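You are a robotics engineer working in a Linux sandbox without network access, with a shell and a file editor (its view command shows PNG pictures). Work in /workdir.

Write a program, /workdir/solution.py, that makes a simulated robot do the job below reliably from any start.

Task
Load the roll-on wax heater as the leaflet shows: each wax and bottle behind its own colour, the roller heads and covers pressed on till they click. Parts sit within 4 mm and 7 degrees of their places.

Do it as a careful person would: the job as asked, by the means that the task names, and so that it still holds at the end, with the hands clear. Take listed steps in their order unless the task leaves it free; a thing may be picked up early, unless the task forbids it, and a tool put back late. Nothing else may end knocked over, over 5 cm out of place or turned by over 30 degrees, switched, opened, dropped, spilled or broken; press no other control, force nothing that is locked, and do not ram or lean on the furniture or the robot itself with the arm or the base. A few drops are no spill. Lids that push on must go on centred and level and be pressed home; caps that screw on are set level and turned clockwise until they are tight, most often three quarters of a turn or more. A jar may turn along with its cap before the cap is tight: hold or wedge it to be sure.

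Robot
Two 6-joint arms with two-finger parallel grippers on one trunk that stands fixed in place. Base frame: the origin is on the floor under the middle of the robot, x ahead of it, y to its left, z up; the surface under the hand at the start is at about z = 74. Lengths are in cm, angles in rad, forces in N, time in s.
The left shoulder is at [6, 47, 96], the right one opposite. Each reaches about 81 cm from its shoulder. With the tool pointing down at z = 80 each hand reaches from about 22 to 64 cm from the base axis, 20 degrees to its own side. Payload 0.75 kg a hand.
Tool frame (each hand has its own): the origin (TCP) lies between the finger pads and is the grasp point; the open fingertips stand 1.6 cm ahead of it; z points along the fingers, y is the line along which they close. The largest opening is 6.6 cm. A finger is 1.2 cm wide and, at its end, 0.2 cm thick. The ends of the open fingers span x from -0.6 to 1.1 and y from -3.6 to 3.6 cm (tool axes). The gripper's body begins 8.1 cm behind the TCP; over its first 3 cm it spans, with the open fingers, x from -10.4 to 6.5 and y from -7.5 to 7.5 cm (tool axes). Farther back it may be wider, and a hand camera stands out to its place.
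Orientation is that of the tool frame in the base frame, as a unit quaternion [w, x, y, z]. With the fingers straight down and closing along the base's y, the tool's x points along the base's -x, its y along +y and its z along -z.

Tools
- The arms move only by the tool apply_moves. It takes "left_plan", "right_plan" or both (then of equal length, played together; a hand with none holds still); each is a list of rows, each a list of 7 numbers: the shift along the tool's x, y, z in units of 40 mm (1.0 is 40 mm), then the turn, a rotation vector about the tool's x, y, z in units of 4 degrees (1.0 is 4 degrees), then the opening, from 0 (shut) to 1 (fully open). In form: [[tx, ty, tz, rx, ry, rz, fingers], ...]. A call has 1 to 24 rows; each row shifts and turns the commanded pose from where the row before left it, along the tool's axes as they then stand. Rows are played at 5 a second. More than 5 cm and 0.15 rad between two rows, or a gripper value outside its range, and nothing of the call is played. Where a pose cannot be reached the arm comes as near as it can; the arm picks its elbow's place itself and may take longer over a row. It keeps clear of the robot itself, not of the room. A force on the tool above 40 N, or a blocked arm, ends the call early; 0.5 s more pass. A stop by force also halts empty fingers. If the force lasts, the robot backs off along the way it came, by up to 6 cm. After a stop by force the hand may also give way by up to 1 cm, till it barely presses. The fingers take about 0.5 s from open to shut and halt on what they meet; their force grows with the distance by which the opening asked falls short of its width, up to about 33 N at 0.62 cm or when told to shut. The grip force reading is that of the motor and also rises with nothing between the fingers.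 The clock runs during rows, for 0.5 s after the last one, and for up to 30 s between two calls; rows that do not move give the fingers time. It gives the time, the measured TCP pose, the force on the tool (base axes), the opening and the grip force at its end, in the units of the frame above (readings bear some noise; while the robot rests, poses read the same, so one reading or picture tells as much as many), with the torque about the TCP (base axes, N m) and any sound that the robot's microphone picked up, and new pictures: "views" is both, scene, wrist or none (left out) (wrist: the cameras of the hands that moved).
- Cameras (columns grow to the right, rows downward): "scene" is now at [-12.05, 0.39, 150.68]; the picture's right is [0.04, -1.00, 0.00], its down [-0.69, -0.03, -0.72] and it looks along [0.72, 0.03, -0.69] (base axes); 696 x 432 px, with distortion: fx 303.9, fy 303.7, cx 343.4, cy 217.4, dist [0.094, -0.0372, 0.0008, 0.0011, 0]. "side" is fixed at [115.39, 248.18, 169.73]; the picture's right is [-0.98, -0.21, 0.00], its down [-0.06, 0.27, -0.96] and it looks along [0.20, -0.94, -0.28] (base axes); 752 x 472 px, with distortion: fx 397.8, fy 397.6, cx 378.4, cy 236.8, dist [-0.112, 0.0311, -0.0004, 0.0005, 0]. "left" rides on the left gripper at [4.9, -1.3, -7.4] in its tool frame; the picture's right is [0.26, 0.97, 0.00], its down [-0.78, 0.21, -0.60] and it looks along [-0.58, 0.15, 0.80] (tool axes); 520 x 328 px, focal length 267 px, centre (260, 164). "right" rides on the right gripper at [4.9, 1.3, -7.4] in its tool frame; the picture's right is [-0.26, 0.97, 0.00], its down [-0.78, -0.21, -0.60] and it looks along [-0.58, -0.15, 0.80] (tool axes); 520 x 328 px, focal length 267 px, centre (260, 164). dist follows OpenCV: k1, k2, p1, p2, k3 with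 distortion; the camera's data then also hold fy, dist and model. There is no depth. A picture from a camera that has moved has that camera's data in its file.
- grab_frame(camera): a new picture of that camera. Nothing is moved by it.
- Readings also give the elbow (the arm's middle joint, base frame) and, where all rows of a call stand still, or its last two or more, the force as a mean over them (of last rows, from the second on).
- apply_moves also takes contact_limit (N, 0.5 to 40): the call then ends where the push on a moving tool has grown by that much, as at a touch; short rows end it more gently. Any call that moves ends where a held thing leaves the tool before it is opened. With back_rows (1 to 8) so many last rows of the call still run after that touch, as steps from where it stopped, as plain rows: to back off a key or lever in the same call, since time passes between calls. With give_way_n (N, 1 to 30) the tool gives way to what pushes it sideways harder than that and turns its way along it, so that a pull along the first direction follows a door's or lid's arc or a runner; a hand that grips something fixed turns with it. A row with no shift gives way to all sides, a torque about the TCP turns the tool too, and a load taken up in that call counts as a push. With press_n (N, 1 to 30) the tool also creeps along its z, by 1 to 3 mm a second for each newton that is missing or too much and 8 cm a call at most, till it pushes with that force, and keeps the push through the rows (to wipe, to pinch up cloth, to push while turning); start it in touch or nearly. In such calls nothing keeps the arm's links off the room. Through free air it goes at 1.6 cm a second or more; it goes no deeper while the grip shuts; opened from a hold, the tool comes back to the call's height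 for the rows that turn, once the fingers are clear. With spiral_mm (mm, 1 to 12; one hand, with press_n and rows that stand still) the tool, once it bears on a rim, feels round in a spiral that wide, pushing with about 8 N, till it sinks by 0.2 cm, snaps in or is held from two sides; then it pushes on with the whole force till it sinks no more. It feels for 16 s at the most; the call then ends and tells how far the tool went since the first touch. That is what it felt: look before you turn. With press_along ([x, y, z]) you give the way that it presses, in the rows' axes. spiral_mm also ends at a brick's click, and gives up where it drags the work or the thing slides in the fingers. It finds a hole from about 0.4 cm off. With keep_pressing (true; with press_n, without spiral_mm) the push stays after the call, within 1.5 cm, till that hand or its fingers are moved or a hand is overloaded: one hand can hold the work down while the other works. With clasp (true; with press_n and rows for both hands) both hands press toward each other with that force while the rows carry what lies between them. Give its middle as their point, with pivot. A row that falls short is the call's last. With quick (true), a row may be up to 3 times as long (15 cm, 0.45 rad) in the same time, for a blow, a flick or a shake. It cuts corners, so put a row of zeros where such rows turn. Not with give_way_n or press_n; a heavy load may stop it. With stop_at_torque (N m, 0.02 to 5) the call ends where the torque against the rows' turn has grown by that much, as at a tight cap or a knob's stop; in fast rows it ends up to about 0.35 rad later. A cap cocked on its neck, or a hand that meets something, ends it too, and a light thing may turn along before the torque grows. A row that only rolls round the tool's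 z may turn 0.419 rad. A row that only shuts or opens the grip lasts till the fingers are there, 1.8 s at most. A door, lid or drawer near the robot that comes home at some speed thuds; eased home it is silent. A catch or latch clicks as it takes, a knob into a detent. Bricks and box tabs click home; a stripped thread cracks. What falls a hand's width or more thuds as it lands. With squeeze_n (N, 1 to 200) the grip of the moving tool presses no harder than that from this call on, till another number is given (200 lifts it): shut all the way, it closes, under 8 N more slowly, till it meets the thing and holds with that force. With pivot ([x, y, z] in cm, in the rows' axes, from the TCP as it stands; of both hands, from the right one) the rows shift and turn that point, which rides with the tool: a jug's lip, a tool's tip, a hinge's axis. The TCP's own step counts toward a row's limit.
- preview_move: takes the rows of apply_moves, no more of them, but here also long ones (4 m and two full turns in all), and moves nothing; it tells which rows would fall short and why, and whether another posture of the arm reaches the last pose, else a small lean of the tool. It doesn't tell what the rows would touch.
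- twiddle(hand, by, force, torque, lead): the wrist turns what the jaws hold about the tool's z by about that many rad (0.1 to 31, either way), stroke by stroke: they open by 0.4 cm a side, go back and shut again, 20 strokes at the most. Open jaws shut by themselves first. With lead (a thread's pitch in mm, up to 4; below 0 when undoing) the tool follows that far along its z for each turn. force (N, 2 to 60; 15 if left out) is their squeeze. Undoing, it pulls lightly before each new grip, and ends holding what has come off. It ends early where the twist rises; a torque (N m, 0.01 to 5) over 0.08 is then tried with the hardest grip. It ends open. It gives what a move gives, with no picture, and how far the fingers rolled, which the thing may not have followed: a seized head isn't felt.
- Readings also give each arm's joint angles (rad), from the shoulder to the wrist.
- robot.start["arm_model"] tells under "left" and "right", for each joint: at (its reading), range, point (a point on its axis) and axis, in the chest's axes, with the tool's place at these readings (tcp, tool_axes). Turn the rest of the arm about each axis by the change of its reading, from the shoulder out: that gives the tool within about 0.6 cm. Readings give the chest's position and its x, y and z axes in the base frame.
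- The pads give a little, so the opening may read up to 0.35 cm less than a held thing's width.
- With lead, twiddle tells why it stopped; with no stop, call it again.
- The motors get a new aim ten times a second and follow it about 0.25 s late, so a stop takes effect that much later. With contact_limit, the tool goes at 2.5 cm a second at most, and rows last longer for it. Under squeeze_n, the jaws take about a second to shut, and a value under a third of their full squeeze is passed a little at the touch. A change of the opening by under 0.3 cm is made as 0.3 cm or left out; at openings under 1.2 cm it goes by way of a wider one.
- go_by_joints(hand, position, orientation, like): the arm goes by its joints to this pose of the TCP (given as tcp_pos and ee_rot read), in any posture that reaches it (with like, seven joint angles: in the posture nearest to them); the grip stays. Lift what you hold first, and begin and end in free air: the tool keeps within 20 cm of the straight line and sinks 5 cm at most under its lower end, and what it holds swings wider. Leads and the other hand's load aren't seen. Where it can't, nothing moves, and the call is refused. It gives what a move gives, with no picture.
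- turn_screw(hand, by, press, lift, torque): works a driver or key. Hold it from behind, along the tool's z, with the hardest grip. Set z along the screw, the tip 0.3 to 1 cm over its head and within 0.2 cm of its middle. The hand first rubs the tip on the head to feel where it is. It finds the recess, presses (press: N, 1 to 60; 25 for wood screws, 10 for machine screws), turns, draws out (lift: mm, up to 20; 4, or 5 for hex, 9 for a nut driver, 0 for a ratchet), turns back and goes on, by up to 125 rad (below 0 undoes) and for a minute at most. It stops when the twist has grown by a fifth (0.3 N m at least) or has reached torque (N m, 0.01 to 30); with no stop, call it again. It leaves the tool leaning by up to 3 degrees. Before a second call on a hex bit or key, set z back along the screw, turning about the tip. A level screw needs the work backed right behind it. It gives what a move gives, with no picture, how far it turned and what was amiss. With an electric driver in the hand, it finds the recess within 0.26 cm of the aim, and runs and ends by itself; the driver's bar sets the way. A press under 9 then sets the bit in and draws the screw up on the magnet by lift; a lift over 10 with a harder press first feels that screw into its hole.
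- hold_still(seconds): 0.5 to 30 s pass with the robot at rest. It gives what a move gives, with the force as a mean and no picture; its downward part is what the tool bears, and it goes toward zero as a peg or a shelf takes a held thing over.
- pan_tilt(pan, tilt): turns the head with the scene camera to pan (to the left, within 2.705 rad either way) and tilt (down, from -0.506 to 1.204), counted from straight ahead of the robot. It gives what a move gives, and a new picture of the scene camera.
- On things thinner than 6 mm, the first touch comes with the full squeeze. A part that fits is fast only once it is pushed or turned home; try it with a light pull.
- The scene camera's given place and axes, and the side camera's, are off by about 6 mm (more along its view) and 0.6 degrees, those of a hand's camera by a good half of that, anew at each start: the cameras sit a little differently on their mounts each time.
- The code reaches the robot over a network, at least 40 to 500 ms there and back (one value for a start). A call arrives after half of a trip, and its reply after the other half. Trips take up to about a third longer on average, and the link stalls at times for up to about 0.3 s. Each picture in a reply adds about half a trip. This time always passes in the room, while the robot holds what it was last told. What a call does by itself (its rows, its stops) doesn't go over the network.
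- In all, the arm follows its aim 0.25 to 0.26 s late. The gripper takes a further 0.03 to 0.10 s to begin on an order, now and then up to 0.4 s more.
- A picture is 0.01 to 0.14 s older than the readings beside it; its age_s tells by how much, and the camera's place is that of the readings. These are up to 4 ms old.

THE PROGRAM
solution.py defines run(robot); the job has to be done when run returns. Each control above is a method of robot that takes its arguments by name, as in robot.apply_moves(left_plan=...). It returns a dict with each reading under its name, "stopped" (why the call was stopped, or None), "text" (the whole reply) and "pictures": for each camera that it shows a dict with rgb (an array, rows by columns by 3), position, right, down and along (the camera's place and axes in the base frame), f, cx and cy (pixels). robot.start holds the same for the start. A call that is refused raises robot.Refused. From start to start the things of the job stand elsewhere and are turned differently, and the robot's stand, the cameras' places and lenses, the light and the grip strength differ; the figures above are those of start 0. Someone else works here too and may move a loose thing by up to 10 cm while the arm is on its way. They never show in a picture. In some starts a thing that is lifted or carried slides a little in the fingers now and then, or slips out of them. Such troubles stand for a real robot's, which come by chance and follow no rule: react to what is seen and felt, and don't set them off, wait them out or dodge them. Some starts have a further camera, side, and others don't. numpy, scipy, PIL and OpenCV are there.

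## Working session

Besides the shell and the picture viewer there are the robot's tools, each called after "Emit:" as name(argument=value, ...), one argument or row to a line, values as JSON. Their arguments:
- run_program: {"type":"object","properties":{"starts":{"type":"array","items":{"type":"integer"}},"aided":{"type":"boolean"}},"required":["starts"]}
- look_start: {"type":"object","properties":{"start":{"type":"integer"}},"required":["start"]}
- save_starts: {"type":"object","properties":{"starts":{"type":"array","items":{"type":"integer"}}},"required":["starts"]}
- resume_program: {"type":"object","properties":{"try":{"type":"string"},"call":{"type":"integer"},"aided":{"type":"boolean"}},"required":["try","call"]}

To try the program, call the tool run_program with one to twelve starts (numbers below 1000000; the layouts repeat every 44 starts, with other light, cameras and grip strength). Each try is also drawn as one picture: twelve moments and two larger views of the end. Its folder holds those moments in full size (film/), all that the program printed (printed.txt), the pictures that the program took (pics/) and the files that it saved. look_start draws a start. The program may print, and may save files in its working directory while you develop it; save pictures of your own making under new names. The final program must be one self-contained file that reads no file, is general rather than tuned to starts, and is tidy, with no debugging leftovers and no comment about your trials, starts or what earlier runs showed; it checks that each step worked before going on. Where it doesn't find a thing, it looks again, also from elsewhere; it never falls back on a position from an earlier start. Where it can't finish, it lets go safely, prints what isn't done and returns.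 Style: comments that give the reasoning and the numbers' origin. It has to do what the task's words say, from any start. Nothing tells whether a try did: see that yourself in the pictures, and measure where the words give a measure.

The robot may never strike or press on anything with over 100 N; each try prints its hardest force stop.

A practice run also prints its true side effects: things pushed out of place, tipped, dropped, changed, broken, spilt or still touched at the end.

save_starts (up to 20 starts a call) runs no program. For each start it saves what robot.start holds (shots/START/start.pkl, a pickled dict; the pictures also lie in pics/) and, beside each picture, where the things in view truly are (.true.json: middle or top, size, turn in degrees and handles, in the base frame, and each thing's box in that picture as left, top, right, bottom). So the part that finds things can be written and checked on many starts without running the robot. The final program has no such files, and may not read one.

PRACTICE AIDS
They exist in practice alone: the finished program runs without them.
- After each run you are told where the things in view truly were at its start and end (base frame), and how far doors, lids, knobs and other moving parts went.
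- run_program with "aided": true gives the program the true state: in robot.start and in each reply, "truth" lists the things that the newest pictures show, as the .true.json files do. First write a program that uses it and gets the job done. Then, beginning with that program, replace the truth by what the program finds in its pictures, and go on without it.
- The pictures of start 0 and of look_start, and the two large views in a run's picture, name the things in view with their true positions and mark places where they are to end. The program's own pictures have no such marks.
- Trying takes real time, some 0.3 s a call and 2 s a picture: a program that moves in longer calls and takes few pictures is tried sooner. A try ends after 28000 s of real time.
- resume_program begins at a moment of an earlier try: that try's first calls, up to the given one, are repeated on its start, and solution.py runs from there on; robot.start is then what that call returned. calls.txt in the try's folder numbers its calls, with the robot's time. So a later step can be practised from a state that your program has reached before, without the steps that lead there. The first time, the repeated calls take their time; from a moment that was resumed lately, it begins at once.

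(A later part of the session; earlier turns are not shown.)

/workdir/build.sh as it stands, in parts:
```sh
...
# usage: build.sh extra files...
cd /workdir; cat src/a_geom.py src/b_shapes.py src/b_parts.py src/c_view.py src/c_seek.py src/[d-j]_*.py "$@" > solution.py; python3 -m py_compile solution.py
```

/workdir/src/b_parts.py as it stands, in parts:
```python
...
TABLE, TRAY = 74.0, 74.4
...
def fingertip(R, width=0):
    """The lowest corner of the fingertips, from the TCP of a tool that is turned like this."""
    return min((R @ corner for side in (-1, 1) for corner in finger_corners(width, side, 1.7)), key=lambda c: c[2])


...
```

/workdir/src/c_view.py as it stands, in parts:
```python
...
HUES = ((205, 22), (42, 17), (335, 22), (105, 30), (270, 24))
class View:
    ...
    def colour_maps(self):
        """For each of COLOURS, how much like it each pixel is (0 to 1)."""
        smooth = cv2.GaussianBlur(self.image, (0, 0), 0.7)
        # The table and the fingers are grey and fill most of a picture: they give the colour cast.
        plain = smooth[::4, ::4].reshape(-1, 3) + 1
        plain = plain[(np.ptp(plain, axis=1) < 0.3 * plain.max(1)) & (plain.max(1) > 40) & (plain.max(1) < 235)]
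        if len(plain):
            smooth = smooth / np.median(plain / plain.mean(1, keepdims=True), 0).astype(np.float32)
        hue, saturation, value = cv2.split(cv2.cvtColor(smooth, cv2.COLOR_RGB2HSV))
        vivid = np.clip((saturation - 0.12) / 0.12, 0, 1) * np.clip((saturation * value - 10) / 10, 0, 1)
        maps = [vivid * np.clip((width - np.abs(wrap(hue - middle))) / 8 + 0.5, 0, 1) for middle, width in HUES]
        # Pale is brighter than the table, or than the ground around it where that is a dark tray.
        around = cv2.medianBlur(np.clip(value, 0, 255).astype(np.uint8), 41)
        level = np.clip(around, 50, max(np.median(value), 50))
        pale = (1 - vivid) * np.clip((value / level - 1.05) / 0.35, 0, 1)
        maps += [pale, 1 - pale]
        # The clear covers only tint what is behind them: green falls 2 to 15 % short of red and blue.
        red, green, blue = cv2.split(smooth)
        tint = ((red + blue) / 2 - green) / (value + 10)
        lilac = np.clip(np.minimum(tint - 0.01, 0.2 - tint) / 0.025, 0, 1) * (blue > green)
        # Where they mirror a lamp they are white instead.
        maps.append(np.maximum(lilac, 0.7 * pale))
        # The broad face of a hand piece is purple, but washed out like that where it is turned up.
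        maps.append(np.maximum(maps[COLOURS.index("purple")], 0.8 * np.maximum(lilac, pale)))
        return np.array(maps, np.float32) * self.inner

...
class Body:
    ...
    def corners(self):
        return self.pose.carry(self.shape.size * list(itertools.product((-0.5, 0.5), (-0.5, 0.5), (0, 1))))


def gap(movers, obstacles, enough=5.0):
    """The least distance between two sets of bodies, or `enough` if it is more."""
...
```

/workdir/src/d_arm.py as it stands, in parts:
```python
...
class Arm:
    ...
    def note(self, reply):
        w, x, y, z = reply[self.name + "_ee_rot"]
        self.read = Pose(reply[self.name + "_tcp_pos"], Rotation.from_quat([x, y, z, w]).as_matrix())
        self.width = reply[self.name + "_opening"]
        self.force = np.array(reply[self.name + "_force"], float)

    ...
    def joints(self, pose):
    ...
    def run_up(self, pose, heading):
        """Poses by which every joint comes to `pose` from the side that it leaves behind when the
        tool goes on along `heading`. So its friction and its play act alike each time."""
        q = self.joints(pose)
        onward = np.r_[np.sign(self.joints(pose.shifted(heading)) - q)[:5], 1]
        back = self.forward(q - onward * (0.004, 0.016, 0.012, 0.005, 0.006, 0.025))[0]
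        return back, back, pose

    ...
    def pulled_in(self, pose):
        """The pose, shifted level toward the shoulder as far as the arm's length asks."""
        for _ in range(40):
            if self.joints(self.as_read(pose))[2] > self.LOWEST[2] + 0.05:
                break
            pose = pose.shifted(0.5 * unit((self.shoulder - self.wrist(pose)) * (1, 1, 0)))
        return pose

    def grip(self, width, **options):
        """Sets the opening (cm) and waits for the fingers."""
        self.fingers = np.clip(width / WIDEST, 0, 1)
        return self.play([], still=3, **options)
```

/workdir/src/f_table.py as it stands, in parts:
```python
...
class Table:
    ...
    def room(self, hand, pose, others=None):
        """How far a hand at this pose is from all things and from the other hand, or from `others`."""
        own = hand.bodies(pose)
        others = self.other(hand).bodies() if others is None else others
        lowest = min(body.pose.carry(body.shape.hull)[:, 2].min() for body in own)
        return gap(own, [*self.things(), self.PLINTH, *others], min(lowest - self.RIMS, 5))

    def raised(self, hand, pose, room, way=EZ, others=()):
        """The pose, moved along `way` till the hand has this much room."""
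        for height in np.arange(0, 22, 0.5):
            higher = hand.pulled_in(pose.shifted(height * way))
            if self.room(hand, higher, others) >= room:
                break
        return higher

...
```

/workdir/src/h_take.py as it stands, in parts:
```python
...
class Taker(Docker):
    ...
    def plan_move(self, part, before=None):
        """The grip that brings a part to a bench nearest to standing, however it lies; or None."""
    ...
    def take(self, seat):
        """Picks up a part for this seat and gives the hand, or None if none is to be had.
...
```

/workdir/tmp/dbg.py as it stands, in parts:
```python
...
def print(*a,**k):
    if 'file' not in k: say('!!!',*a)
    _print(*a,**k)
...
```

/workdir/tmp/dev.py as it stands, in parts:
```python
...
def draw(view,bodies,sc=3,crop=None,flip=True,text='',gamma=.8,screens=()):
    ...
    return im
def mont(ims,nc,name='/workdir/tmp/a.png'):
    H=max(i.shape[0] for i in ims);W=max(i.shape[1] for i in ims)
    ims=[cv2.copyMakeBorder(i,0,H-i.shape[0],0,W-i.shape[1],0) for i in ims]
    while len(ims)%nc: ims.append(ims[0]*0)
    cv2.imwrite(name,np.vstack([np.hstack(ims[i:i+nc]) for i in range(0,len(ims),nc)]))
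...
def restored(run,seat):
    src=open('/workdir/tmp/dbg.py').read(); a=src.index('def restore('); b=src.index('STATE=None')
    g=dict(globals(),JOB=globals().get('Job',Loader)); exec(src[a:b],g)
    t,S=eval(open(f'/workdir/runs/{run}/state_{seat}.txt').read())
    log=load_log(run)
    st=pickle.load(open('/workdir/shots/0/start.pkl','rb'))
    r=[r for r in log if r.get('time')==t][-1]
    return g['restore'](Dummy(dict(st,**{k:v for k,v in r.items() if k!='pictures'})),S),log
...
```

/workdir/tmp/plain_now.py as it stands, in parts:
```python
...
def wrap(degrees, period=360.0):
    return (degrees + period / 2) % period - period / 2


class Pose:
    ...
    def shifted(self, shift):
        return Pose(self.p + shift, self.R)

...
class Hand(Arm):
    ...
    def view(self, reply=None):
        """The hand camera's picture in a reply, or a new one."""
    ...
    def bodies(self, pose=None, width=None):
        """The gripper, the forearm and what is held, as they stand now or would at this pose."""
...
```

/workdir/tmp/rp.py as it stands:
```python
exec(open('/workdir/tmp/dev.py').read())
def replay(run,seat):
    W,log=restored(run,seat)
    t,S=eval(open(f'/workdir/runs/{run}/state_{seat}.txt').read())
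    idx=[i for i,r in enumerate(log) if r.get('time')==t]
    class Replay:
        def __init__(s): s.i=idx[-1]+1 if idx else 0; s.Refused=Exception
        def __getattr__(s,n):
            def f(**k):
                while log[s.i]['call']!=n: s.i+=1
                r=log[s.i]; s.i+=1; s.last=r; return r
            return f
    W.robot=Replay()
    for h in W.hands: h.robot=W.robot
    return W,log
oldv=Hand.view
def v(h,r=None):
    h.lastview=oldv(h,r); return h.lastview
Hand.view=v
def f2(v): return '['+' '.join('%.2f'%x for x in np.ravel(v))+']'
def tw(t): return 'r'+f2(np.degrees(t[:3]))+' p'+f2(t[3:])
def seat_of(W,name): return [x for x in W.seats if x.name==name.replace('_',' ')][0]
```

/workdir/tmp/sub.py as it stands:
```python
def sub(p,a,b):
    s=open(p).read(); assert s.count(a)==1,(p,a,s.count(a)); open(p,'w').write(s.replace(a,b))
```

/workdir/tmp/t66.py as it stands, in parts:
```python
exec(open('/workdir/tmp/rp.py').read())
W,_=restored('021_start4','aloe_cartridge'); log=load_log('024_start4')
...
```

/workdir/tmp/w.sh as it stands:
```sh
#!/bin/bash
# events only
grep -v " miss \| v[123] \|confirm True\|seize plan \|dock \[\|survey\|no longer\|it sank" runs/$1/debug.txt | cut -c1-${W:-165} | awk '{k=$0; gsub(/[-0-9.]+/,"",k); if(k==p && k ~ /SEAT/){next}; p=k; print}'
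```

```bash
cd /workdir; cat src/b_parts.py
```

```text
# ------------------------------------------------------------------- parts
# All sizes were measured by fitting these models to close pictures from the hand cameras.
TABLE, TRAY = 74.0, 74.4
AREA = np.array([[19, -58, 70], [76, 60, 80]])
WAXES = ("honey", "rose", "aloe")
PLATE, RIM, FLOOR = 1.35, 3.35, 0.55
SOCKETS = {"honey": (-8.0, 0.76), "rose": (0.0, 0.76), "aloe": (8.0, 0.76)}
RINGS = {"blue": (-14.6, 0.76), "purple": (14.6, 0.76)}


def dock_shape(load=()):
    """The dock, as one with the shapes that stand on it at the given places."""
    s = Shape((34.5, 9.8, RIM))
    for shape, foot in load:
        if not shape.clear:
            s.include(shape, foot)
    s.block((34.2, 9.5), 0, PLATE - 0.1)
    s.rectangle((34.4, 9.7), PLATE - 0.1, contrast=1, weight=0.3, margin=0.8)
    outer, inner, chamfer = (7.57, 4.92), (6.56, 3.97), (6.96, 4.25)
    for colour, at in SOCKETS.items():
        s.walls(outer, inner, PLATE, RIM - 0.25, at)
        s.walls(outer, chamfer, PLATE, RIM, at)
        s.rectangle(outer, PLATE, at, contrast=-1)
        s.rectangle(outer, RIM, at, weight=0.7)
        s.uprights(outer, PLATE, RIM, at, weight=0.7)
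        s.rectangle(inner, PLATE, at, contrast=1)
        s.rectangle(chamfer, RIM, at, weight=0.3)
        s.rectangle((6.57, 2.18), PLATE, (at[0], -3.2), margin=0.4)
        s.paint(colour, at[0] + np.linspace(-2.8, 2.8, 5), (-4.0, -2.4), [PLATE])
    for colour, at in RINGS.items():
        s.cylinder(2.03, PLATE, RIM, at)
        s.circle(2.03, PLATE, at, contrast=-1)
        s.circle(2.03, RIM, at, weight=0.7)
        s.rectangle((3.56, 2.18), PLATE, (at[0], -3.2), margin=0.4)
        s.paint(colour, at[0] + np.array([-1.4, -1.2, 1.2, 1.4]), (-3.8, -2.6), [PLATE])
    return s.finish()


def piece_shape():
    s = Shape((6.4, 3.8, 8.5), falls=((EX, 90), (EY, 90), (EX, 180)))
    s.box((6.4, 3.8), 0, 7.8)
    s.walls((5.8, 3.16), (5.1, 2.5), 7.7, 8.2)
    s.walls((5.8, 3.16), (5.5, 2.86), 7.7, 8.5)
    for size, z, weight in (((5.8, 3.16), 7.8, 0.7), ((5.8, 3.16), 8.5, 0.7), ((5.1, 2.5), 7.8, 0.7), ((5.1, 2.5), 8.2, 0.4)):
        s.rectangle(size, z, weight=weight)
    s.uprights((5.8, 3.16), 7.8, 8.5, weight=0.7)
    # The window is an oval.
    oval = [(0, 4.0), (0.63, 4.27), (0.89, 4.9), (0.89, 5.9), (0.63, 6.53), (0, 6.8)]
    for y, k, (a, b) in itertools.product((-1.9, 1.9), (-1, 1), itertools.pairwise(oval)):
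        s.line((k * a[0], y, a[1]), (k * b[0], y, b[1]), side=(k * (b[1] - a[1]), 0, a[0] - b[0]), contrast=1, margin=0)
    s.paint("mauve", (-2.4, 2.4), (-1.9, 1.9), (2.6, 4.8, 7))
    s.paint("purple", (-3.2, 3.2), (-1, 1), (2.6, 4.8, 7))
    s.paint("purple", (-1.2, 0, 1.2), (-0.5, 0.5), [7.8])
    return s.finish()


def cartridge_shape(colour):
    s = Shape((5.0, 2.4, 10.6))
    s.box((5.0, 2.4), 0, 9.8)
    s.box((4.2, 1.56), 9.8, 10.42, weight=0.5)
    s.rectangle((4.09, 1.24), 10.6, weight=0.5)
    s.block((4.09, 1.24), 10.42, 10.6)
    for y in (-1.2, 1.2):
        for k, z in ((-1, 2.6), (1, 7.45)):
            s.line((k * 2.03, y, 2.6), (k * 2.03, y, 7.45), side=(-k, 0, 0), contrast=1)
            s.line((-2.03, y, z), (2.03, y, z), side=(0, 0, -k), contrast=1)
    s.paint(colour, (-1.8, 0, 1.8), (-1.2, 1.2), (0.7, 8, 9.3))
    s.paint(colour, (-2.5, 2.5), (-0.6, 0.6), (1, 5, 9))
    s.paint(colour, (-1.5, 0, 1.5), [0], [10.6])
    return s.finish()


def head_shape():
    s = Shape((5.0, 2.4, 2.8), falls=((EX, 111), (EY, 90), (EX, 175)))
    s.box((5.0, 2.4), 0, 1.38)
    s.rectangle((4.25, 1.62), 0, contrast=-1)
    s.rod((-2.2, 0, 2.14), (2.2, 0, 2.14), 0.66)
    s.block((4.6, 0.9), 1.38, 2.6)
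    for x in (-2.5, 2.5):
        s.block((0.25, 1.38), 1.38, 2.68, (x * 0.95, 0))
        s.line((x, -0.69, 2.68), (x, 0.69, 2.68))
        for y in (-0.69, 0.69):
            s.line((x, y, 1.38), (x, y, 2.68))
    s.paint("pale", (-1.8, 0, 1.8), (-1.2, 1.2), [0.7])
    s.paint("pale", (-1.8, 0, 1.8), [0], [2.7])
    s.paint("dull", (-3.4, 3.4), (-0.8, 0.8), [0.6])
    s.paint("dull", (-1.2, 1.2), (-2.2, 2.2), [0])
    return s.finish()


def cover_shape():
    s = Shape((6.4, 3.8, 5.85), clear=True)
    s.box((6.4, 3.8), 0, 5.85)
    s.paint("lilac", (-2.4, 0, 2.4), (-1.2, 1.2), [5.85])
    s.paint("lilac", (-2.4, 2.4), (-1.9, 1.9), (1, 4))
    s.paint("lilac", (-3.2, 3.2), [0], (1, 4))
    return s.finish()


def bottle_shape(colour):
    s = Shape((3.2, 3.2, 9.45), falls=((EX, 90),))
    s.cylinder(1.62, 0, 6.6)
    s.block((2, 2), 6.6, 7.5)
    s.cylinder(1.15, 7.5, 9.4)
    for z in (7.5, 9.4):
        s.circle(1.15, z)
    for z, side in ((1.35, 1), (1.95, -1)):
        s.circle(1.62, z, side=(0, 0, side), contrast=1)
    s.circle(1.52, 0.05, weight=0.5)
    s.paint(colour, (-1.62, 1.62), [0], (2.5, 4, 6))
    s.paint(colour, [0], (-1.62, 1.62), (2.5, 4, 6))
    s.paint("pale", (-0.5, 0.5), (-0.5, 0.5), [9.4])
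    return s.finish()


def finger_corners(width, side, z):
    """The section of a finger at the tool's z: it is a wedge that widens toward the hand."""
    back = 1.7 - z
    return [(x, side * (width / 2 + y), z)
            for x in (-0.3 - 0.3 * back, 0.95 + 0.25 * back) for y in (0, 0.2 + 0.42 * back)]


def fingertip(R, width=0):
    """The lowest corner of the fingertips, from the TCP of a tool that is turned like this."""
    return min((R @ corner for side in (-1, 1) for corner in finger_corners(width, side, 1.7)), key=lambda c: c[2])


def block_shape(size):
    s = Shape(size)
    s.block(size[:2], 0, size[2])
    return s.finish()


@lru_cache
def gripper_shape(width):
    """The hand as blocks: fingers in steps, their rail, the brackets across it, the motor."""
    s = Shape((21, 15, -20), hand=True)
    for side in (-1, 1):
        for high, low in itertools.pairwise((1.7, 0.6, -0.6, -1.8, -3.2, -5, -8.1)):
            corners = np.array(finger_corners(width, side, max((low + high) / 2 - 0.2, -5.5)))[:, :2]
            s.block(np.ptp(corners, axis=0), low, high, corners.mean(0))
    s.block((6.4, 15), -11.1, -8.1)
    s.block((16.9, 5.4), -12.5, -8.1, (-1.95, 0))
    s.block((7.5, 7.5), -20, -11.1)
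    return s.finish()


def finger_outline():
    """The edges of the open fingers as their own camera sees them against a lighter ground."""
    s = Shape((0, 0, 0), spacing=0.25)
    for k in (-1, 1):
        near, far = (0.84, k * 3.3, 1.62), (-0.17, k * 3.3, 1.58)
        s.line(near, far, side=(0, k, 0), contrast=-1, margin=0.1)
        s.line(far, (-1.89, k * 3.74, -3.5), side=(0, k, 0), contrast=-1, margin=0.1)
        s.line(near, (1.99, k * 5.66, -3.95), side=(-1, 0, 0), contrast=-1, margin=0.1)
    return s.finish()
```

```bash
cd /workdir; cat > tmp/t70.py <<'E'
exec(open('/workdir/tmp/rp.py').read())
W,log=replay('026_start10','honey_cartridge')
oldr=refind
def refind(view,bodies,*a,**k):
    seen=oldr(view,bodies,*a,**k)
    for b in seen: print('  ',f2(b.middle),'edges %.2f col %.2f shown %.0f sup %.2f score %.2f'%(b.edges,b.colours,b.shown,b.support,b.score),b.real)
    global V; V=view
    cv2.imwrite('tmp/a.png',np.hstack([draw(view,seen,1),cv2.cvtColor((view.colour_maps[1][::-1,::-1]*255).astype('u1'),cv2.COLOR_GRAY2BGR)]))
    return seen
try: W.take(seat_of(W,'honey_cartridge'))
except Trouble as e: print(e)
im=V.image[::-1,::-1]
for y,x in ((230,205),(260,210),(290,215),(250,185),(100,260),(200,200)): print(im[y,x],cv2.cvtColor(im[y:y+1,x:x+1].copy(),cv2.COLOR_RGB2HSV))
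E
python3 tmp/t70.py
```

```text
   [56.27 -34.33 79.89] edges 0.52 col 1.00 shown 74 sup 0.83 score 0.88 True
   [63.35 -34.51 79.83] edges 0.56 col 0.72 shown 70 sup 0.74 score 0.78 True
   [56.31 -34.25 79.99] edges 0.48 col 1.00 shown 61 sup 0.83 score 0.82 True
   [63.21 -34.43 79.87] edges 0.54 col 0.90 shown 71 sup 0.75 score 0.85 True
[91. 88. 88.] [[[ 0.    0.03 91.  ]]]
[112. 107. 109.] [[[336.     0.04 112.  ]]]
[131. 126. 130.] [[[312.     0.04 131.  ]]]
[119. 114. 116.] [[[336.     0.04 119.  ]]]
[139. 135. 140.] [[[288.     0.04 140.  ]]]
[85. 82. 83.] [[[340.     0.04  85.  ]]]
```

```bash
cd /workdir; cat > tmp/t70.py <<'E'
exec(open('/workdir/tmp/rp.py').read())
W,log=restored('026_start10','honey_cartridge')
h=W.hands[1]
ims=[]
for i in (124,130,138):
    r=log[i]; h.note(r); V=h.view(r)
    im=V.image[::-1,::-1]
    for y,x in ((230,225),(260,235),(290,245),(100,260),(200,200)): print(im[y,x],cv2.cvtColor(im[y:y+1,x:x+1].copy(),cv2.COLOR_RGB2HSV))
    ims+= [draw(V,[],1),cv2.cvtColor((V.colour_maps[1][::-1,::-1]*255).astype('u1'),cv2.COLOR_GRAY2BGR)]
mont(ims,2)
E
python3 tmp/t70.py
```

```text
[253. 218. 113.] [[[ 45.     0.55 253.  ]]]
[254. 254. 198.] [[[ 60.     0.22 254.  ]]]
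[89. 84. 75.] [[[38.57  0.16 89.  ]]]
[133. 130. 132.] [[[320.     0.02 133.  ]]]
[206. 135.  42.] [[[ 34.02   0.8  206.  ]]]
[255. 232. 171.] [[[ 43.57   0.33 255.  ]]]
[255. 229. 173.] [[[ 40.98   0.32 255.  ]]]
[255. 245. 140.] [[[ 54.78   0.45 255.  ]]]
[130. 128. 131.] [[[280.     0.02 131.  ]]]
[97. 92. 94.] [[[336.     0.05  97.  ]]]
[86. 82. 81.] [[[12.    0.06 86.  ]]]
[106.  99.  96.] [[[ 18.     0.09 106.  ]]]
[124. 119. 121.] [[[336.     0.04 124.  ]]]
[129. 126. 130.] [[[285.     0.03 130.  ]]]
[90. 86. 87.] [[[345.     0.04  90.  ]]]
```

View /workdir/tmp/a.png

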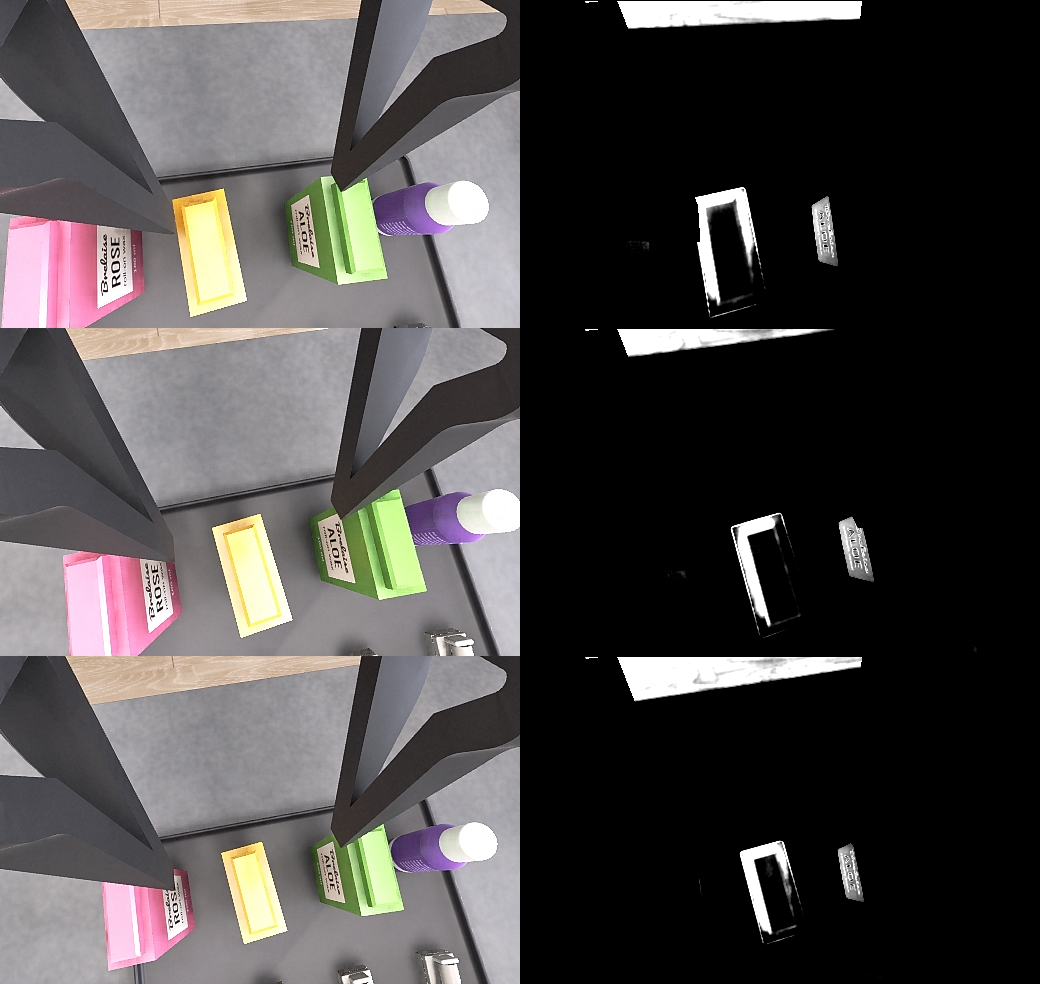

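```bash
cd /workdir; python3 - <<'E'
exec(open('tmp/sub.py').read())
sub('src/c_view.py','''        smooth = cv2.GaussianBlur(self.image, (0, 0), 0.7)
        # The table''','''        smooth = cv2.GaussianBlur(self.image, (0, 0), 0.7)
        glare = smooth.max(2) > 248
        # The table''')
sub('src/c_view.py','''        maps = [vivid * np.clip((width - np.abs(wrap(hue - middle))) / 8 + 0.5, 0, 1) for middle, width in HUES]
''','''        # Glare clips the strongest channel, which shifts a hue by up to 20 degrees.
        maps = [vivid * np.maximum(np.clip(inside / 8 + 0.5, 0, 1), 0.7 * glare * (inside > -20))
                for inside in (width - np.abs(wrap(hue - middle)) for middle, width in HUES)]
''')
E
python3 tmp/t70.py >/dev/null; for s in 8 9; do tmp/w.sh 026_start$s | cut -c1-200; done
```

```text
#37 SEAT honey hand piece t 133.8 cpu 41
#62 SEAT rose hand piece t 197.0 cpu 48
DROP rose hand piece [42.99 21.09 86.73] None
!!! rose hand piece: injected drop
  #75-77 inspect [47.35 31.83 77.43] lean 90 sc 0.62 -> [47.18 31.95 77.69] lean 92 sup 0.70 true [47.3, 32.3, 77.6] tilt 90 yaw 122.0
#101 SEAT aloe hand piece t 314.3 cpu 69
  #101 seize plan_move left [47.42 35.08 77.55] lean 92 tool tilt 24 w 3.8/5.6 true [47.3, 32.3, 77.6] tilt 90 yaw 109.0
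  #102 confirm False [('[47.42 35.08 77.55]', True)]
  #104-106 inspect [47.14 32.24 77.44] lean 90 sc 0.66 -> [47.19 32.36 77.49] lean 89 sup 0.76 true [47.3, 32.3, 77.6] tilt 90 yaw 109.0
  #106 seize plan_move left [47.19 32.36 77.49] lean 89 tool tilt 60 w 3.8/4.7 true [47.3, 32.3, 77.6] tilt 90 yaw 109.0
  #118 TROUBLE the left arm: stopped in row 6 (left hand): the force on the tool changed by as much as was asked 
  #120 set down [42.00 11.23 78.25] lean 0
  #121-123 inspect [42.33 10.79 78.47] lean 1 sc 0.66 -> [42.32 10.81 78.27] lean 0 sup 0.75 true [41.9, 11.1, 78.2] tilt 0 yaw 61.0
#150 SEAT aloe cartridge t 475.8 cpu 102
#181 SEAT honey cartridge t 547.3 cpu 110
DROP honey cartridge [39.05 -9.40 84.73] None
!!! honey cartridge: injected drop
  #192-194 inspect [34.05 -19.39 75.50] lean 90 sc 0.77 -> [33.99 -19.24 75.86] lean 90 sup 0.84 true [34.1, -19.2, 75.9] tilt 90 yaw -75.0
  #194 seize plan_move right [33.99 -19.24 75.86] lean 90 tool tilt 51 w 5.0/6.6 true [34.1, -19.2, 75.9] tilt 90 yaw -75.0
!!! honey cartridge: the right hand has no free way
  #197 seize plan_move right [33.99 -19.24 75.86] lean 90 tool tilt 56 w 5.0/6.6 true [34.1, -19.2, 75.9] tilt 90 yaw -75.0
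!!! honey cartridge: the right hand has no free way
  #200 seize plan_move right [33.99 -19.24 75.86] lean 90 tool tilt 45 w 5.0/6.6 true [34.1, -19.2, 75.9] tilt 90 yaw -75.0
!!! honey cartridge: the right hand has no free way
  #203 seize plan_move right [33.99 -19.24 75.86] lean 90 tool tilt 45 w 5.0/6.6 true [34.1, -19.2, 75.9] tilt 90 yaw -75.0
!!! honey cartridge: the right hand has no free way
  #206 seize plan_move right [33.99 -19.24 75.86] lean 90 tool tilt 45 w 5.0/6.6 true [34.1, -19.2, 75.9] tilt 90 yaw -75.0
!!! honey cartridge: the right hand has no free way
  #209 seize plan_move right [33.99 -19.24 75.86] lean 90 tool tilt 45 w 5.0/6.6 true [34.1, -19.2, 75.9] tilt 90 yaw -75.0
!!! honey cartridge: the right hand has no free way
#209 SEAT rose cartridge t 703.8 cpu 185
DROP rose cartridge [42.35 -15.56 84.53] None
!!! rose cartridge: injected drop
  #223-225 inspect [60.61 -19.90 76.80] lean 89 sc 0.71 -> [60.26 -19.89 77.42] lean 81 sup 0.78 true [59.9, -19.6, 77.3] tilt 81 yaw 90.0
  #225 seize plan_move right [58.14 -28.30 75.82] lean 0 tool tilt 12 w 2.4/4.2 true [58.0, -28.3, 75.8] tilt 0 yaw -83.0
  #235 TROUBLE the right arm: stopped in row 7 (right hand): the force on the tool changed by as much as was asked 
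  #237 set down [29.00 -29.00 75.40] lean 0
  #238-240 inspect [29.31 -28.01 75.59] lean 0 sc 0.48 -> [29.54 -28.06 75.09] lean 0 sup 0.80 true [29.5, -28.2, 75.4] tilt 0 yaw 91.0
!!! rose cartridge: no such part is in sight and within reach
#240 SEAT aloe roller head t 808.3 cpu 208
#266 SEAT aloe cover t 870.5 cpu 214
#307 SEAT blue bottle t 980.0 cpu 229
#331 SEAT purple bottle t 1042.2 cpu 235
DROP purple bottle [36.52 -26.68 84.30] None
!!! purple bottle: injected drop
  #344-346 inspect [33.92 -37.03 75.71] lean 90 sc 0.73 -> [33.93 -36.58 75.46] lean 91 sup 0.84 true [33.9, -36.7, 75.6] tilt 90 yaw -44.0
  #346 seize plan_move right [33.93 -36.58 75.46] lean 91 tool tilt 12 w 3.2/5.0 true [33.9, -36.7, 75.6] tilt 90 yaw -44.0
  #357 TROUBLE the right arm: stopped in row 5 (right hand): the force on the tool changed by as much as was asked 
  #359 set down [42.00 -1.77 75.54] lean 90
  #360-362 inspect [41.99 -1.16 75.77] lean 90 sc 0.77 -> [41.91 -1.28 75.70] lean 91 sup 0.85 true [41.7, -1.3, 75.6] tilt 90 yaw -180.0
  #362 seize plan_move left [41.91 -1.28 75.70] lean 91 tool tilt 54 w 3.2/5.0 true [41.7, -1.3, 75.6] tilt 90 yaw -180.0
  #374 TROUBLE the left arm: stopped in row 6 (left hand): the force on the tool changed by as much as was asked 
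  #376 set down [29.00 29.00 78.72] lean 0
  #377-379 inspect [29.01 28.61 78.89] lean 1 sc 0.75 -> [29.05 28.45 78.13] lean 1 sup 0.79 true [29.0, 28.8, 78.8] tilt 0 yaw -122.0
  #379 seize plan_move left [29.05 28.45 78.13] lean 1 tool tilt 0 w 3.2/5.0 true [29.0, 28.8, 78.8] tilt 0 yaw -122.0
  #390 TROUBLE the left arm: stopped in row 6 (left hand): the force on the tool changed by as much as was asked 
  #392 set down [42.00 11.23 78.72] lean 0
  #394-396 inspect [42.41 11.19 78.90] lean 1 sc 0.80 -> [42.61 11.00 78.95] lean 2 sup 0.81 true [42.3, 11.2, 78.8] tilt 0 yaw 68.0
  #396 seize plan_move left [42.61 11.00 78.95] lean 2 tool tilt 2 w 3.2/5.0 true [42.3, 11.2, 78.8] tilt 0 yaw 68.0
  #405 TROUBLE the left arm: stopped in row 6 (left hand): the force on the tool changed by as much as was asked 
  #407 set down [42.00 11.23 78.72] lean 0
  #408-410 inspect [42.12 10.39 78.89] lean 1 sc 0.81 -> [42.21 10.25 78.93] lean 2 sup 0.80 true [42.0, 10.5, 78.8] tilt 0 yaw -53.0
!!! purple bottle: the left hand has no free way
#448 SEAT honey cartridge t 1425.0 cpu 311
  #448 seize plan_move right [35.11 -20.33 76.08] lean 90 tool tilt 51 w 5.0/6.6 true [34.1, -19.2, 75.9] tilt 90 yaw -75.0
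!!! honey cartridge: the right hand has no free way
  #449 seize plan_move right [35.11 -20.33 76.08] lean 90 tool tilt 56 w 5.0/6.6 true [34.1, -19.2, 75.9] tilt 90 yaw -75.0
!!! honey cartridge: the right hand has no free way
  #453 seize plan_move right [35.11 -20.33 76.08] lean 90 tool tilt 19 w 5.0/6.6 true [34.1, -19.2, 75.9] tilt 90 yaw -75.0
  #462 TROUBLE the right arm: stopped in row 6 (right hand): the force on the tool changed by as much as was asked 
  #464 set down [29.00 -29.00 75.20] lean 90
  #465-467 inspect [29.25 -28.61 75.46] lean 90 sc 0.90 -> [29.17 -28.58 75.34] lean 90 sup 0.83 true [29.3, -28.5, 75.2] tilt 90 yaw 30.0
  #467 seize plan_move right [29.17 -28.58 75.34] lean 90 tool tilt 36 w 5.0/6.6 true [29.3, -28.5, 75.2] tilt 90 yaw 30.0
  #479 set down [42.00 -14.77 79.30] lean 0
  #480-482 inspect [41.86 -14.24 79.51] lean 0 sc 0.85 -> [41.94 -14.46 79.49] lean 0 sup 0.78 true [41.8, -14.2, 79.3] tilt 0 yaw -178.0
#517 SEAT rose cartridge t 1655.6 cpu 370
!!! rose cartridge: no such part is in sight and within reach
#517 SEAT honey roller head t 1655.6 cpu 370
#543 SEAT honey cover t 1735.3 cpu 378
  #543 seize plan_move left [44.75 23.38 76.96] lean 1 tool tilt 0 w 3.8/4.7 true [43.1, 23.9, 77.4] tilt 0 yaw -86.0
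  #554 TROUBLE the left arm: stopped in row 5 (left hand): the force on the tool changed by as much as was asked 
  #556 set down [42.00 11.23 76.92] lean 0
  #557-559 inspect [41.26 11.91 77.05] lean 1 sc 0.73 -> [41.31 11.57 76.73] lean 3 sup 0.82 true [41.3, 11.8, 76.9] tilt 0 yaw -151.0
#40 SEAT honey hand piece t 148.4 cpu 43
DROP honey hand piece [40.41 26.10 84.62] None
!!! honey hand piece: injected drop
  #56-58 inspect [29.46 23.69 76.17] lean 90 sc 0.82 -> [29.83 23.55 75.71] lean 89 sup 0.75 true [29.9, 23.7, 75.9] tilt 90 yaw -11.0
#85 SEAT rose hand piece t 310.7 cpu 101
#111 SEAT aloe hand piece t 375.3 cpu 106
  #111 seize plan_move left [29.83 23.55 75.71] lean 89 tool tilt 6 w 6.1/6.6 true [29.9, 23.7, 75.9] tilt 90 yaw -11.0
  #124 set down [42.00 3.76 78.25] lean 0
  #126-128 inspect [44.00 3.78 78.40] lean 1 sc 0.70 -> [43.86 3.64 78.12] lean 0 sup 0.78 true [43.7, 3.8, 78.2] tilt 0 yaw -29.0
#152 SEAT aloe cartridge t 497.6 cpu 123
DROP aloe cartridge [39.74 -20.90 85.56] None
!!! aloe cartridge: injected drop
  #165-167 inspect [39.92 -28.42 75.41] lean 90 sc 0.81 -> [38.57 -28.04 76.15] lean 101 sup 0.81 true [38.7, -28.2, 76.2] tilt 101 yaw -100.0
  #167 seize plan_move right [38.57 -28.04 76.15] lean 101 tool tilt 42 w 5.0/6.6 true [38.7, -28.2, 76.2] tilt 101 yaw -100.0
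  #170 TROUBLE the right arm: out of reach 
!!! aloe cartridge: the right arm: out of reach
  #175 seize plan_move right [38.56 -27.79 76.14] lean 101 tool tilt 42 w 5.0/6.6 true [38.7, -28.2, 76.2] tilt 101 yaw -100.0
  #178 TROUBLE the right arm: out of reach 
!!! aloe cartridge: the right arm: out of reach
  #184 seize plan_move right [38.52 -28.15 76.12] lean 101 tool tilt 42 w 5.0/6.6 true [38.7, -28.2, 76.2] tilt 101 yaw -100.0
  #187 TROUBLE the right arm: out of reach 
!!! aloe cartridge: the right arm: out of reach
  #193 seize plan_move right [38.55 -27.87 76.10] lean 101 tool tilt 42 w 5.0/6.6 true [38.7, -28.2, 76.2] tilt 101 yaw -100.0
  #196 TROUBLE the right arm: out of reach 
!!! aloe cartridge: the right arm: out of reach
  #202 seize plan_move right [38.50 -27.93 76.08] lean 101 tool tilt 42 w 5.0/6.6 true [38.7, -28.2, 76.2] tilt 101 yaw -100.0
  #205 TROUBLE the right arm: out of reach 
!!! aloe cartridge: the right arm: out of reach
  #211 seize plan_move right [38.48 -28.06 76.06] lean 101 tool tilt 42 w 5.0/6.6 true [38.7, -28.2, 76.2] tilt 101 yaw -100.0
  #214 TROUBLE the right arm: out of reach 
!!! aloe cartridge: the right arm: out of reach
#215 SEAT honey cartridge t 760.2 cpu 205
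#251 SEAT rose cartridge t 835.8 cpu 212
#283 SEAT rose roller head t 906.1 cpu 217
DROP rose roller head [35.15 -8.83 86.41] None
!!! rose roller head: injected drop
  #294-296 inspect [35.43 -13.57 75.51] lean 175 sc 0.75 -> [35.50 -13.71 75.19] lean 176 sup 0.77 true [34.7, -13.7, 75.4] tilt 172 yaw -89.0
#321 SEAT honey roller head t 1012.5 cpu 233
#345 SEAT rose cover t 1073.3 cpu 239
#379 SEAT honey cover t 1163.2 cpu 252
  #381 confirm False [('[50.92 31.24 77.29]', True)]
  #384-386 inspect [48.61 37.63 77.09] lean 1 sc 0.84 -> [48.85 37.25 77.05] lean 1 sup 0.82 true [48.7, 37.3, 77.4] tilt 0 yaw -90.0
#422 SEAT blue bottle t 1294.9 cpu 276
DROP blue bottle [36.99 29.87 83.56] None
!!! blue bottle: injected drop
  #433-435 inspect [50.77 43.21 75.70] lean 90 sc 0.69 -> [51.14 42.85 75.96] lean 92 sup 0.83 true [50.8, 43.0, 76.1] tilt 90 yaw -156.0
  #435 seize plan_move left [51.14 42.85 75.96] lean 92 tool tilt 42 w 3.2/5.0 true [50.8, 43.0, 76.1] tilt 90 yaw -156.0
  #448 set down [42.00 16.76 78.72] lean 0
  #449-451 inspect [42.73 17.66 78.90] lean 1 sc 0.79 -> [42.72 17.24 78.62] lean 1 sup 0.81 true [42.4, 17.4, 78.8] tilt 0 yaw 61.0
#476 SEAT purple bottle t 1463.8 cpu 300
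#502 SEAT aloe cartridge t 1539.7 cpu 309
  #502 seize plan_move right [38.35 -27.85 76.05] lean 101 tool tilt 42 w 5.0/6.6 true [38.7, -28.1, 76.2] tilt 101 yaw -100.0
  #505 TROUBLE the right arm: out of reach 
!!! aloe cartridge: the right arm: out of reach
  #507 seize plan_move right [38.34 -27.62 76.04] lean 101 tool tilt 42 w 5.0/6.6 true [38.7, -28.1, 76.2] tilt 101 yaw -100.0
  #509 TROUBLE the right arm: out of reach 
!!! aloe cartridge: the right arm: out of reach
  #516 seize plan_move right [38.41 -27.55 76.04] lean 101 tool tilt 42 w 5.0/6.6 true [38.7, -28.1, 76.2] tilt 101 yaw -100.0
  #519 TROUBLE the right arm: out of reach 
!!! aloe cartridge: the right arm: out of reach
  #525 seize plan_move right [38.42 -27.57 76.03] lean 101 tool tilt 42 w 5.0/6.6 true [38.7, -28.1, 76.2] tilt 101 yaw -100.0
  #528 TROUBLE the right arm: out of reach 
!!! aloe cartridge: the right arm: out of reach
  #534 seize plan_move right [38.56 -27.59 76.04] lean 101 tool tilt 42 w 5.0/6.6 true [38.7, -28.1, 76.2] tilt 101 yaw -100.0
  #537 TROUBLE the right arm: out of reach 
!!! aloe cartridge: the right arm: out of reach
  #543 seize plan_move right [38.57 -27.71 76.04] lean 101 tool tilt 42 w 5.0/6.6 true [38.7, -28.1, 76.2] tilt 101 yaw -100.0
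  #546 TROUBLE the right arm: out of reach 
!!! aloe cartridge: the right arm: out of reach
  #552 seize plan_move right [38.35 -27.56 76.04] lean 101 tool tilt 42 w 5.0/6.6 true [38.7, -28.1, 76.2] tilt 101 yaw -100.0
  #555 TROUBLE the right arm: out of reach 
!!! aloe cartridge: the right arm: out of reach
```

```bash
cd /workdir; cat > tmp/t71.py <<'E'
exec(open('/workdir/tmp/rp.py').read())
def show(run,seat):
    W,log=restored(run,seat); s=seat_of(W,seat)
    part=[b for b in W.loose if b.shape is s.kind.shape][0]
    t0=time.time(); grip=W.plan_move(part); print('plan',time.time()-t0)
    if not grip: print('none'); return
    hand,tool=grip.hand,part.pose*grip.tool
    print(f2(part.middle),hand.name,f2(tool.p),'tilt',180-tool.lean,'z',f2(tool.R[:,2]),'x',f2(tool.R[:,0]),'q',f2(np.degrees(hand.joints(tool))))
    def back(top): return (top - (tool.p + fingertip(tool.R))[2]) / abs(tool.R[2, 2]) * -tool.R[:, 2]
    way = back(max(TRAY + 13, part.corners[:, 2].max() + 2.5))
    above = hand.pulled_in(tool.shifted(way * min(1, 14 / np.linalg.norm(way))))
    print('above',f2(above.p),'room',W.room(hand,above,()),'q',f2(np.degrees(hand.joints(above))))
    above=W.raised(hand,above,2.5)
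    print('raised',f2(above.p),'room',W.room(hand,above,()),'q',f2(np.degrees(hand.joints(above))))
    w=back(part.corners[:, 2].max() + 1)
    for p in hand.run_up(tool.shifted(w),tool.R[:,2]): print(f2(p.p),'q',f2(np.degrees(hand.joints(p))))
    return W,log,hand,tool
show('026_start8','honey_cartridge')
W,log,hand,tool=show('026_start9','aloe_cartridge')
for i in (168,169): print(log[i]['text'][:900]); print(np.round(log[i]['args'].get('right_plan'),2))
E
python3 tmp/t71.py
```

```text
plan 1.4176914691925049
[35.11 -20.33 76.08] right [35.02 -20.69 77.26] tilt 50.601220829444344 z [0.66 0.41 -0.63] x [-0.71 0.04 -0.70] q [48.84 39.56 131.45 -160.22 42.07 -159.74]
above [25.82 -26.38 86.15] room 2.552171596197782 q [61.77 4.75 152.40 -133.79 32.35 -177.08]
raised [25.82 -26.38 86.15] room 2.552171596197782 q [61.77 4.75 152.40 -133.79 32.35 -177.08]
[31.03 -23.17 81.04] q [52.71 27.19 141.74 -154.88 40.24 -163.12]
[31.03 -23.17 81.04] q [52.71 27.19 141.74 -154.88 40.24 -163.12]
[31.33 -22.97 80.83] q [52.48 28.10 141.05 -155.17 40.59 -161.69]
plan 2.4365856647491455
[38.35 -27.85 76.05] right [37.75 -27.81 76.71] tilt 42.07711475692295 z [0.67 -0.05 -0.74] x [0.73 -0.13 0.67] q [47.71 37.59 125.54 -108.58 33.94 -20.03]
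above [28.39 -27.08 87.11] room 2.7342062564676777 q [66.64 9.71 134.16 -67.52 43.32 -50.18]
raised [28.39 -27.08 87.11] room 2.7342062564676777 q [66.64 9.71 134.16 -67.52 43.32 -50.18]
[33.82 -27.74 81.20] q [54.67 25.65 131.45 -93.03 35.43 -32.27]
[33.82 -27.74 81.20] q [54.67 25.65 131.45 -93.03 35.43 -32.27]
[34.01 -27.52 80.86] q [54.44 26.56 130.76 -93.32 35.08 -30.84]
time: 557.5
left_tcp_pos: [24.21, 52.05, 99.86]
left_ee_rot: [0.003, 0.001, 1.0, 0.03]
left_force: [0.4, 0.2, -0.6]
left_ft_torque: [-0.02, -0.02, 0.0]
left_opening: 6.59
left_gripper_force: 0.1
left_joint angles: [-0.211, -0.569, 0.0, 2.297, -0.058, 1.395, -0.202]
left_elbow: [-4.91, 44.69, 124.5]
right_tcp_pos: [29.0, -26.61, 87.06]
right_ee_rot: [-0.001, 0.924, -0.115, 0.365]
right_force: [0.1, 1.3, 2.3]
right_ft_torque: [0.0, 0.04, -0.05]
right_opening: 6.59
right_gripper_force: 0.0
right_joint angles: [1.162, 0.01, 0.0, 2.499, -1.169, 0.787, -0.798]
right_elbow: [8.5, -41.21, 125.9]
right joints allow a turn about the tool's z of: [3.84, -2.269]
chest position: [-0.01, -0.01, 96.01]
chest axes: [[1.0, 0.0, 0.0], [0.0, 1.0, 0.0], [0.0, 0.0, 1.0]]
head pan, tilt: [0.002, 0.901]
[[-0.08 -0.05 -0.05  0.36  0.12 -1.63  1.  ]
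 [-0.08 -0.06 -0.05  0.36  0.14 -1.63  1.  ]
 [-0.08 -0.07 -0.05  0.35  0.16 -1.63  1.  ]
 [-0.08 -0.09 -0.05  0.35  0.18 -1.63  1.  ]
 [ 0.    0.    0.    0.    0.    0.    1.  ]]
time: 561.0
left_tcp_pos: [24.21, 52.05, 99.86]
left_ee_rot: [0.003, 0.001, 1.0, 0.03]
left_force: [0.0, 0.4, -0.7]
left_ft_torque: [0.02, -0.04, 0.0]
left_opening: 6.59
left_gripper_force: 0.0
left_joint angles: [-0.211, -0.569, 0.0, 2.297, -0.058, 1.395, -0.202]
left_elbow: [-4.91, 44.69, 124.5]
right_tcp_pos: [31.99, -27.17, 83.51]
right_ee_rot: [0.001, 0.924, -0.103, 0.368]
right_force: [-1.7, -3.3, 2.2]
right_ft_torque: [-0.03, -0.09, -0.08]
right_opening: 6.59
right_gripper_force: 0.0
right_joint angles: [1.045, 0.164, 0.0, 2.494, -1.419, 0.688, -0.628]
right_elbow: [11.41, -37.7, 124.59]
right hand out of reach, approached as far as the arm can: row 6 (row 6: the arm would meet the robot's body; short by 1.0 cm and 0.0 rad)
right joints allow a turn about the tool's z of: [3.665, -2.443]
chest position: [-0.01, -0.01, 96.01]
chest axes: [[1.0, 0.0, 0.0], [0.0, 1.0, 0.0], [0.0, 0.0
[[ 0.01 -0.01  0.24  0.03  0.04 -0.02  1.  ]
 [ 0.01 -0.01  0.24  0.03  0.04 -0.02  1.  ]
 [ 0.01 -0.01  0.24  0.03  0.04 -0.02  1.  ]
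 [ 0.01 -0.01  0.24  0.03  0.04 -0.02  1.  ]
 [ 0.01 -0.01  0.24  0.03  0.04 -0.02  1.  ]
 [ 0.01 -0.01  0.24  0.03  0.04 -0.02  1.  ]
 [ 0.   -0.01  0.24  0.03  0.04 -0.02  1.  ]
 [ 0.   -0.    0.24  0.03  0.04 -0.02  1.  ]
 [ 0.    0.    0.   -0.    0.    0.    1.  ]
 [-0.03 -0.06  0.09 -0.01 -0.07  0.31  1.  ]
 [ 0.    0.    0.    0.    0.    0.    1.  ]]
```

```bash
cd /workdir; tmp/w.sh 026_start7 | cut -c1-170 | grep -B3 -A3 "no free\|out of reach"; grep -A12 "#408-410" runs/026_start8/debug.txt | cut -c1-200;  cat >> tmp/t71.py <<'E'
for i in (166,167,168,169):
    hand.note(log[i]); print(i,f2(hand.read.p),gap(hand.bodies(hand.read),[W.PLINTH],9))
print(gap(hand.bodies(hand.read.shifted(hand.read.R[:,2])),[W.PLINTH],9))
E
python3 tmp/t71.py | tail -5
```

```text
  #536 seize plan_move right [31.44 -34.06 75.61] lean 90 tool tilt 36 w 3.2/5.0 true [31.3, -34.0, 75.6] tilt 90 yaw -130.0
  #547 set down [42.00 -9.15 78.72] lean 0
  #549-551 inspect [42.21 -8.87 78.89] lean 1 sc 0.67 -> [42.14 -9.08 78.80] lean 1 sup 0.84 true [42.1, -8.9, 78.8] tilt 0 yaw -22.0
!!! purple bottle: the right hand has no free way
  #559 TROUBLE the right arm: out of reach 
!!! purple bottle: the right arm: out of reach
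  #567 TROUBLE the right arm: stopped in row 5 (right hand): the force on the tool changed by as much as was asked 
  #569 set down [42.00 -9.15 78.72] lean 0
  #570-572 inspect [42.05 -8.45 78.89] lean 0 sc 0.69 -> [42.14 -8.59 78.83] lean 1 sup 0.83 true [42.2, -8.4, 78.8] tilt 0 yaw -164.0
!!! purple bottle: the left hand has no free way
#600 SEAT honey cartridge t 2107.1 cpu 463
!!! honey cartridge: no such part is in sight and within reach
#600 SEAT rose cartridge t 2107.1 cpu 463
  #408-410 inspect [42.12 10.39 78.89] lean 1 sc 0.81 -> [42.21 10.25 78.93] lean 2 sup 0.80 true [42.0, 10.5, 78.8] tilt 0 yaw -53.0
  #410 seize plan right [42.21 10.25 78.93] lean 2 tool tilt 31 w 3.2/5.0 true [42.0, 10.5, 78.8] tilt 0 yaw -53.0
  #412 confirm True r[0.03 0.06 2.80] p[0.79 -0.57 0.02] err [-0.03 -0.02 0.29] [4.73 0.73 -8.03]
  #413 confirm True r[-0.02 -0.01 3.42] p[-0.01 0.05 0.02] err [-0.00 0.01 0.09] [5.14 1.03 -8.14]
  #414 confirm True r[-0.01 0.07 2.62] p[0.01 0.05 0.04] err [-0.00 0.00 0.10] [4.70 1.88 -7.62]
      #417 r miss r[-1.22 0.73 0.29] p[-0.16 -0.21 -1.18] F [0.90 1.40 -4.00] w 2.98 
!!! purple bottle: the left hand has no free way
      #418 r miss r[-0.83 0.54 0.33] p[-0.14 -0.19 -1.36] F [1.20 1.10 -3.20] w 2.98 
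      #419 r miss r[1.04 -0.06 -0.82] p[-0.32 0.33 0.09] F [0.10 -0.20 -2.40] w 2.98 
#420 dock [27.62 -0.47 74.00] -89.2 [([27.3, -0.1, 75.7], -89.0)]
      #423 r miss r[0.16 0.45 -1.21] p[0.39 -0.09 0.37] F [-2.30 -1.60 -1.00] w 2.98 
   #426 v2 mid [14.44 0.90 20.97] foot [14.40 0.84 16.25] yaw 58.8 lean 0.9 sup 0.83/70 true mid [14.32 1.05 20.90] yaw 55 tilt 1 | chg r[0.34 0.36 0.00] p[-0.27 0.28 0.03]
      #427 r miss r[0.09 0.63 -0.83] p[0.30 0.01 0.41] F [0.30 2.70 -2.50] w 2.98 
166 [32.65 -27.50 87.19] 9
167 [29.83 -28.32 86.74] 3.2413259377394392
168 [29.00 -26.61 87.06] 2.4596020903254985
169 [31.99 -27.17 83.51] 0.5475284205148476
0.3821259807273216
```

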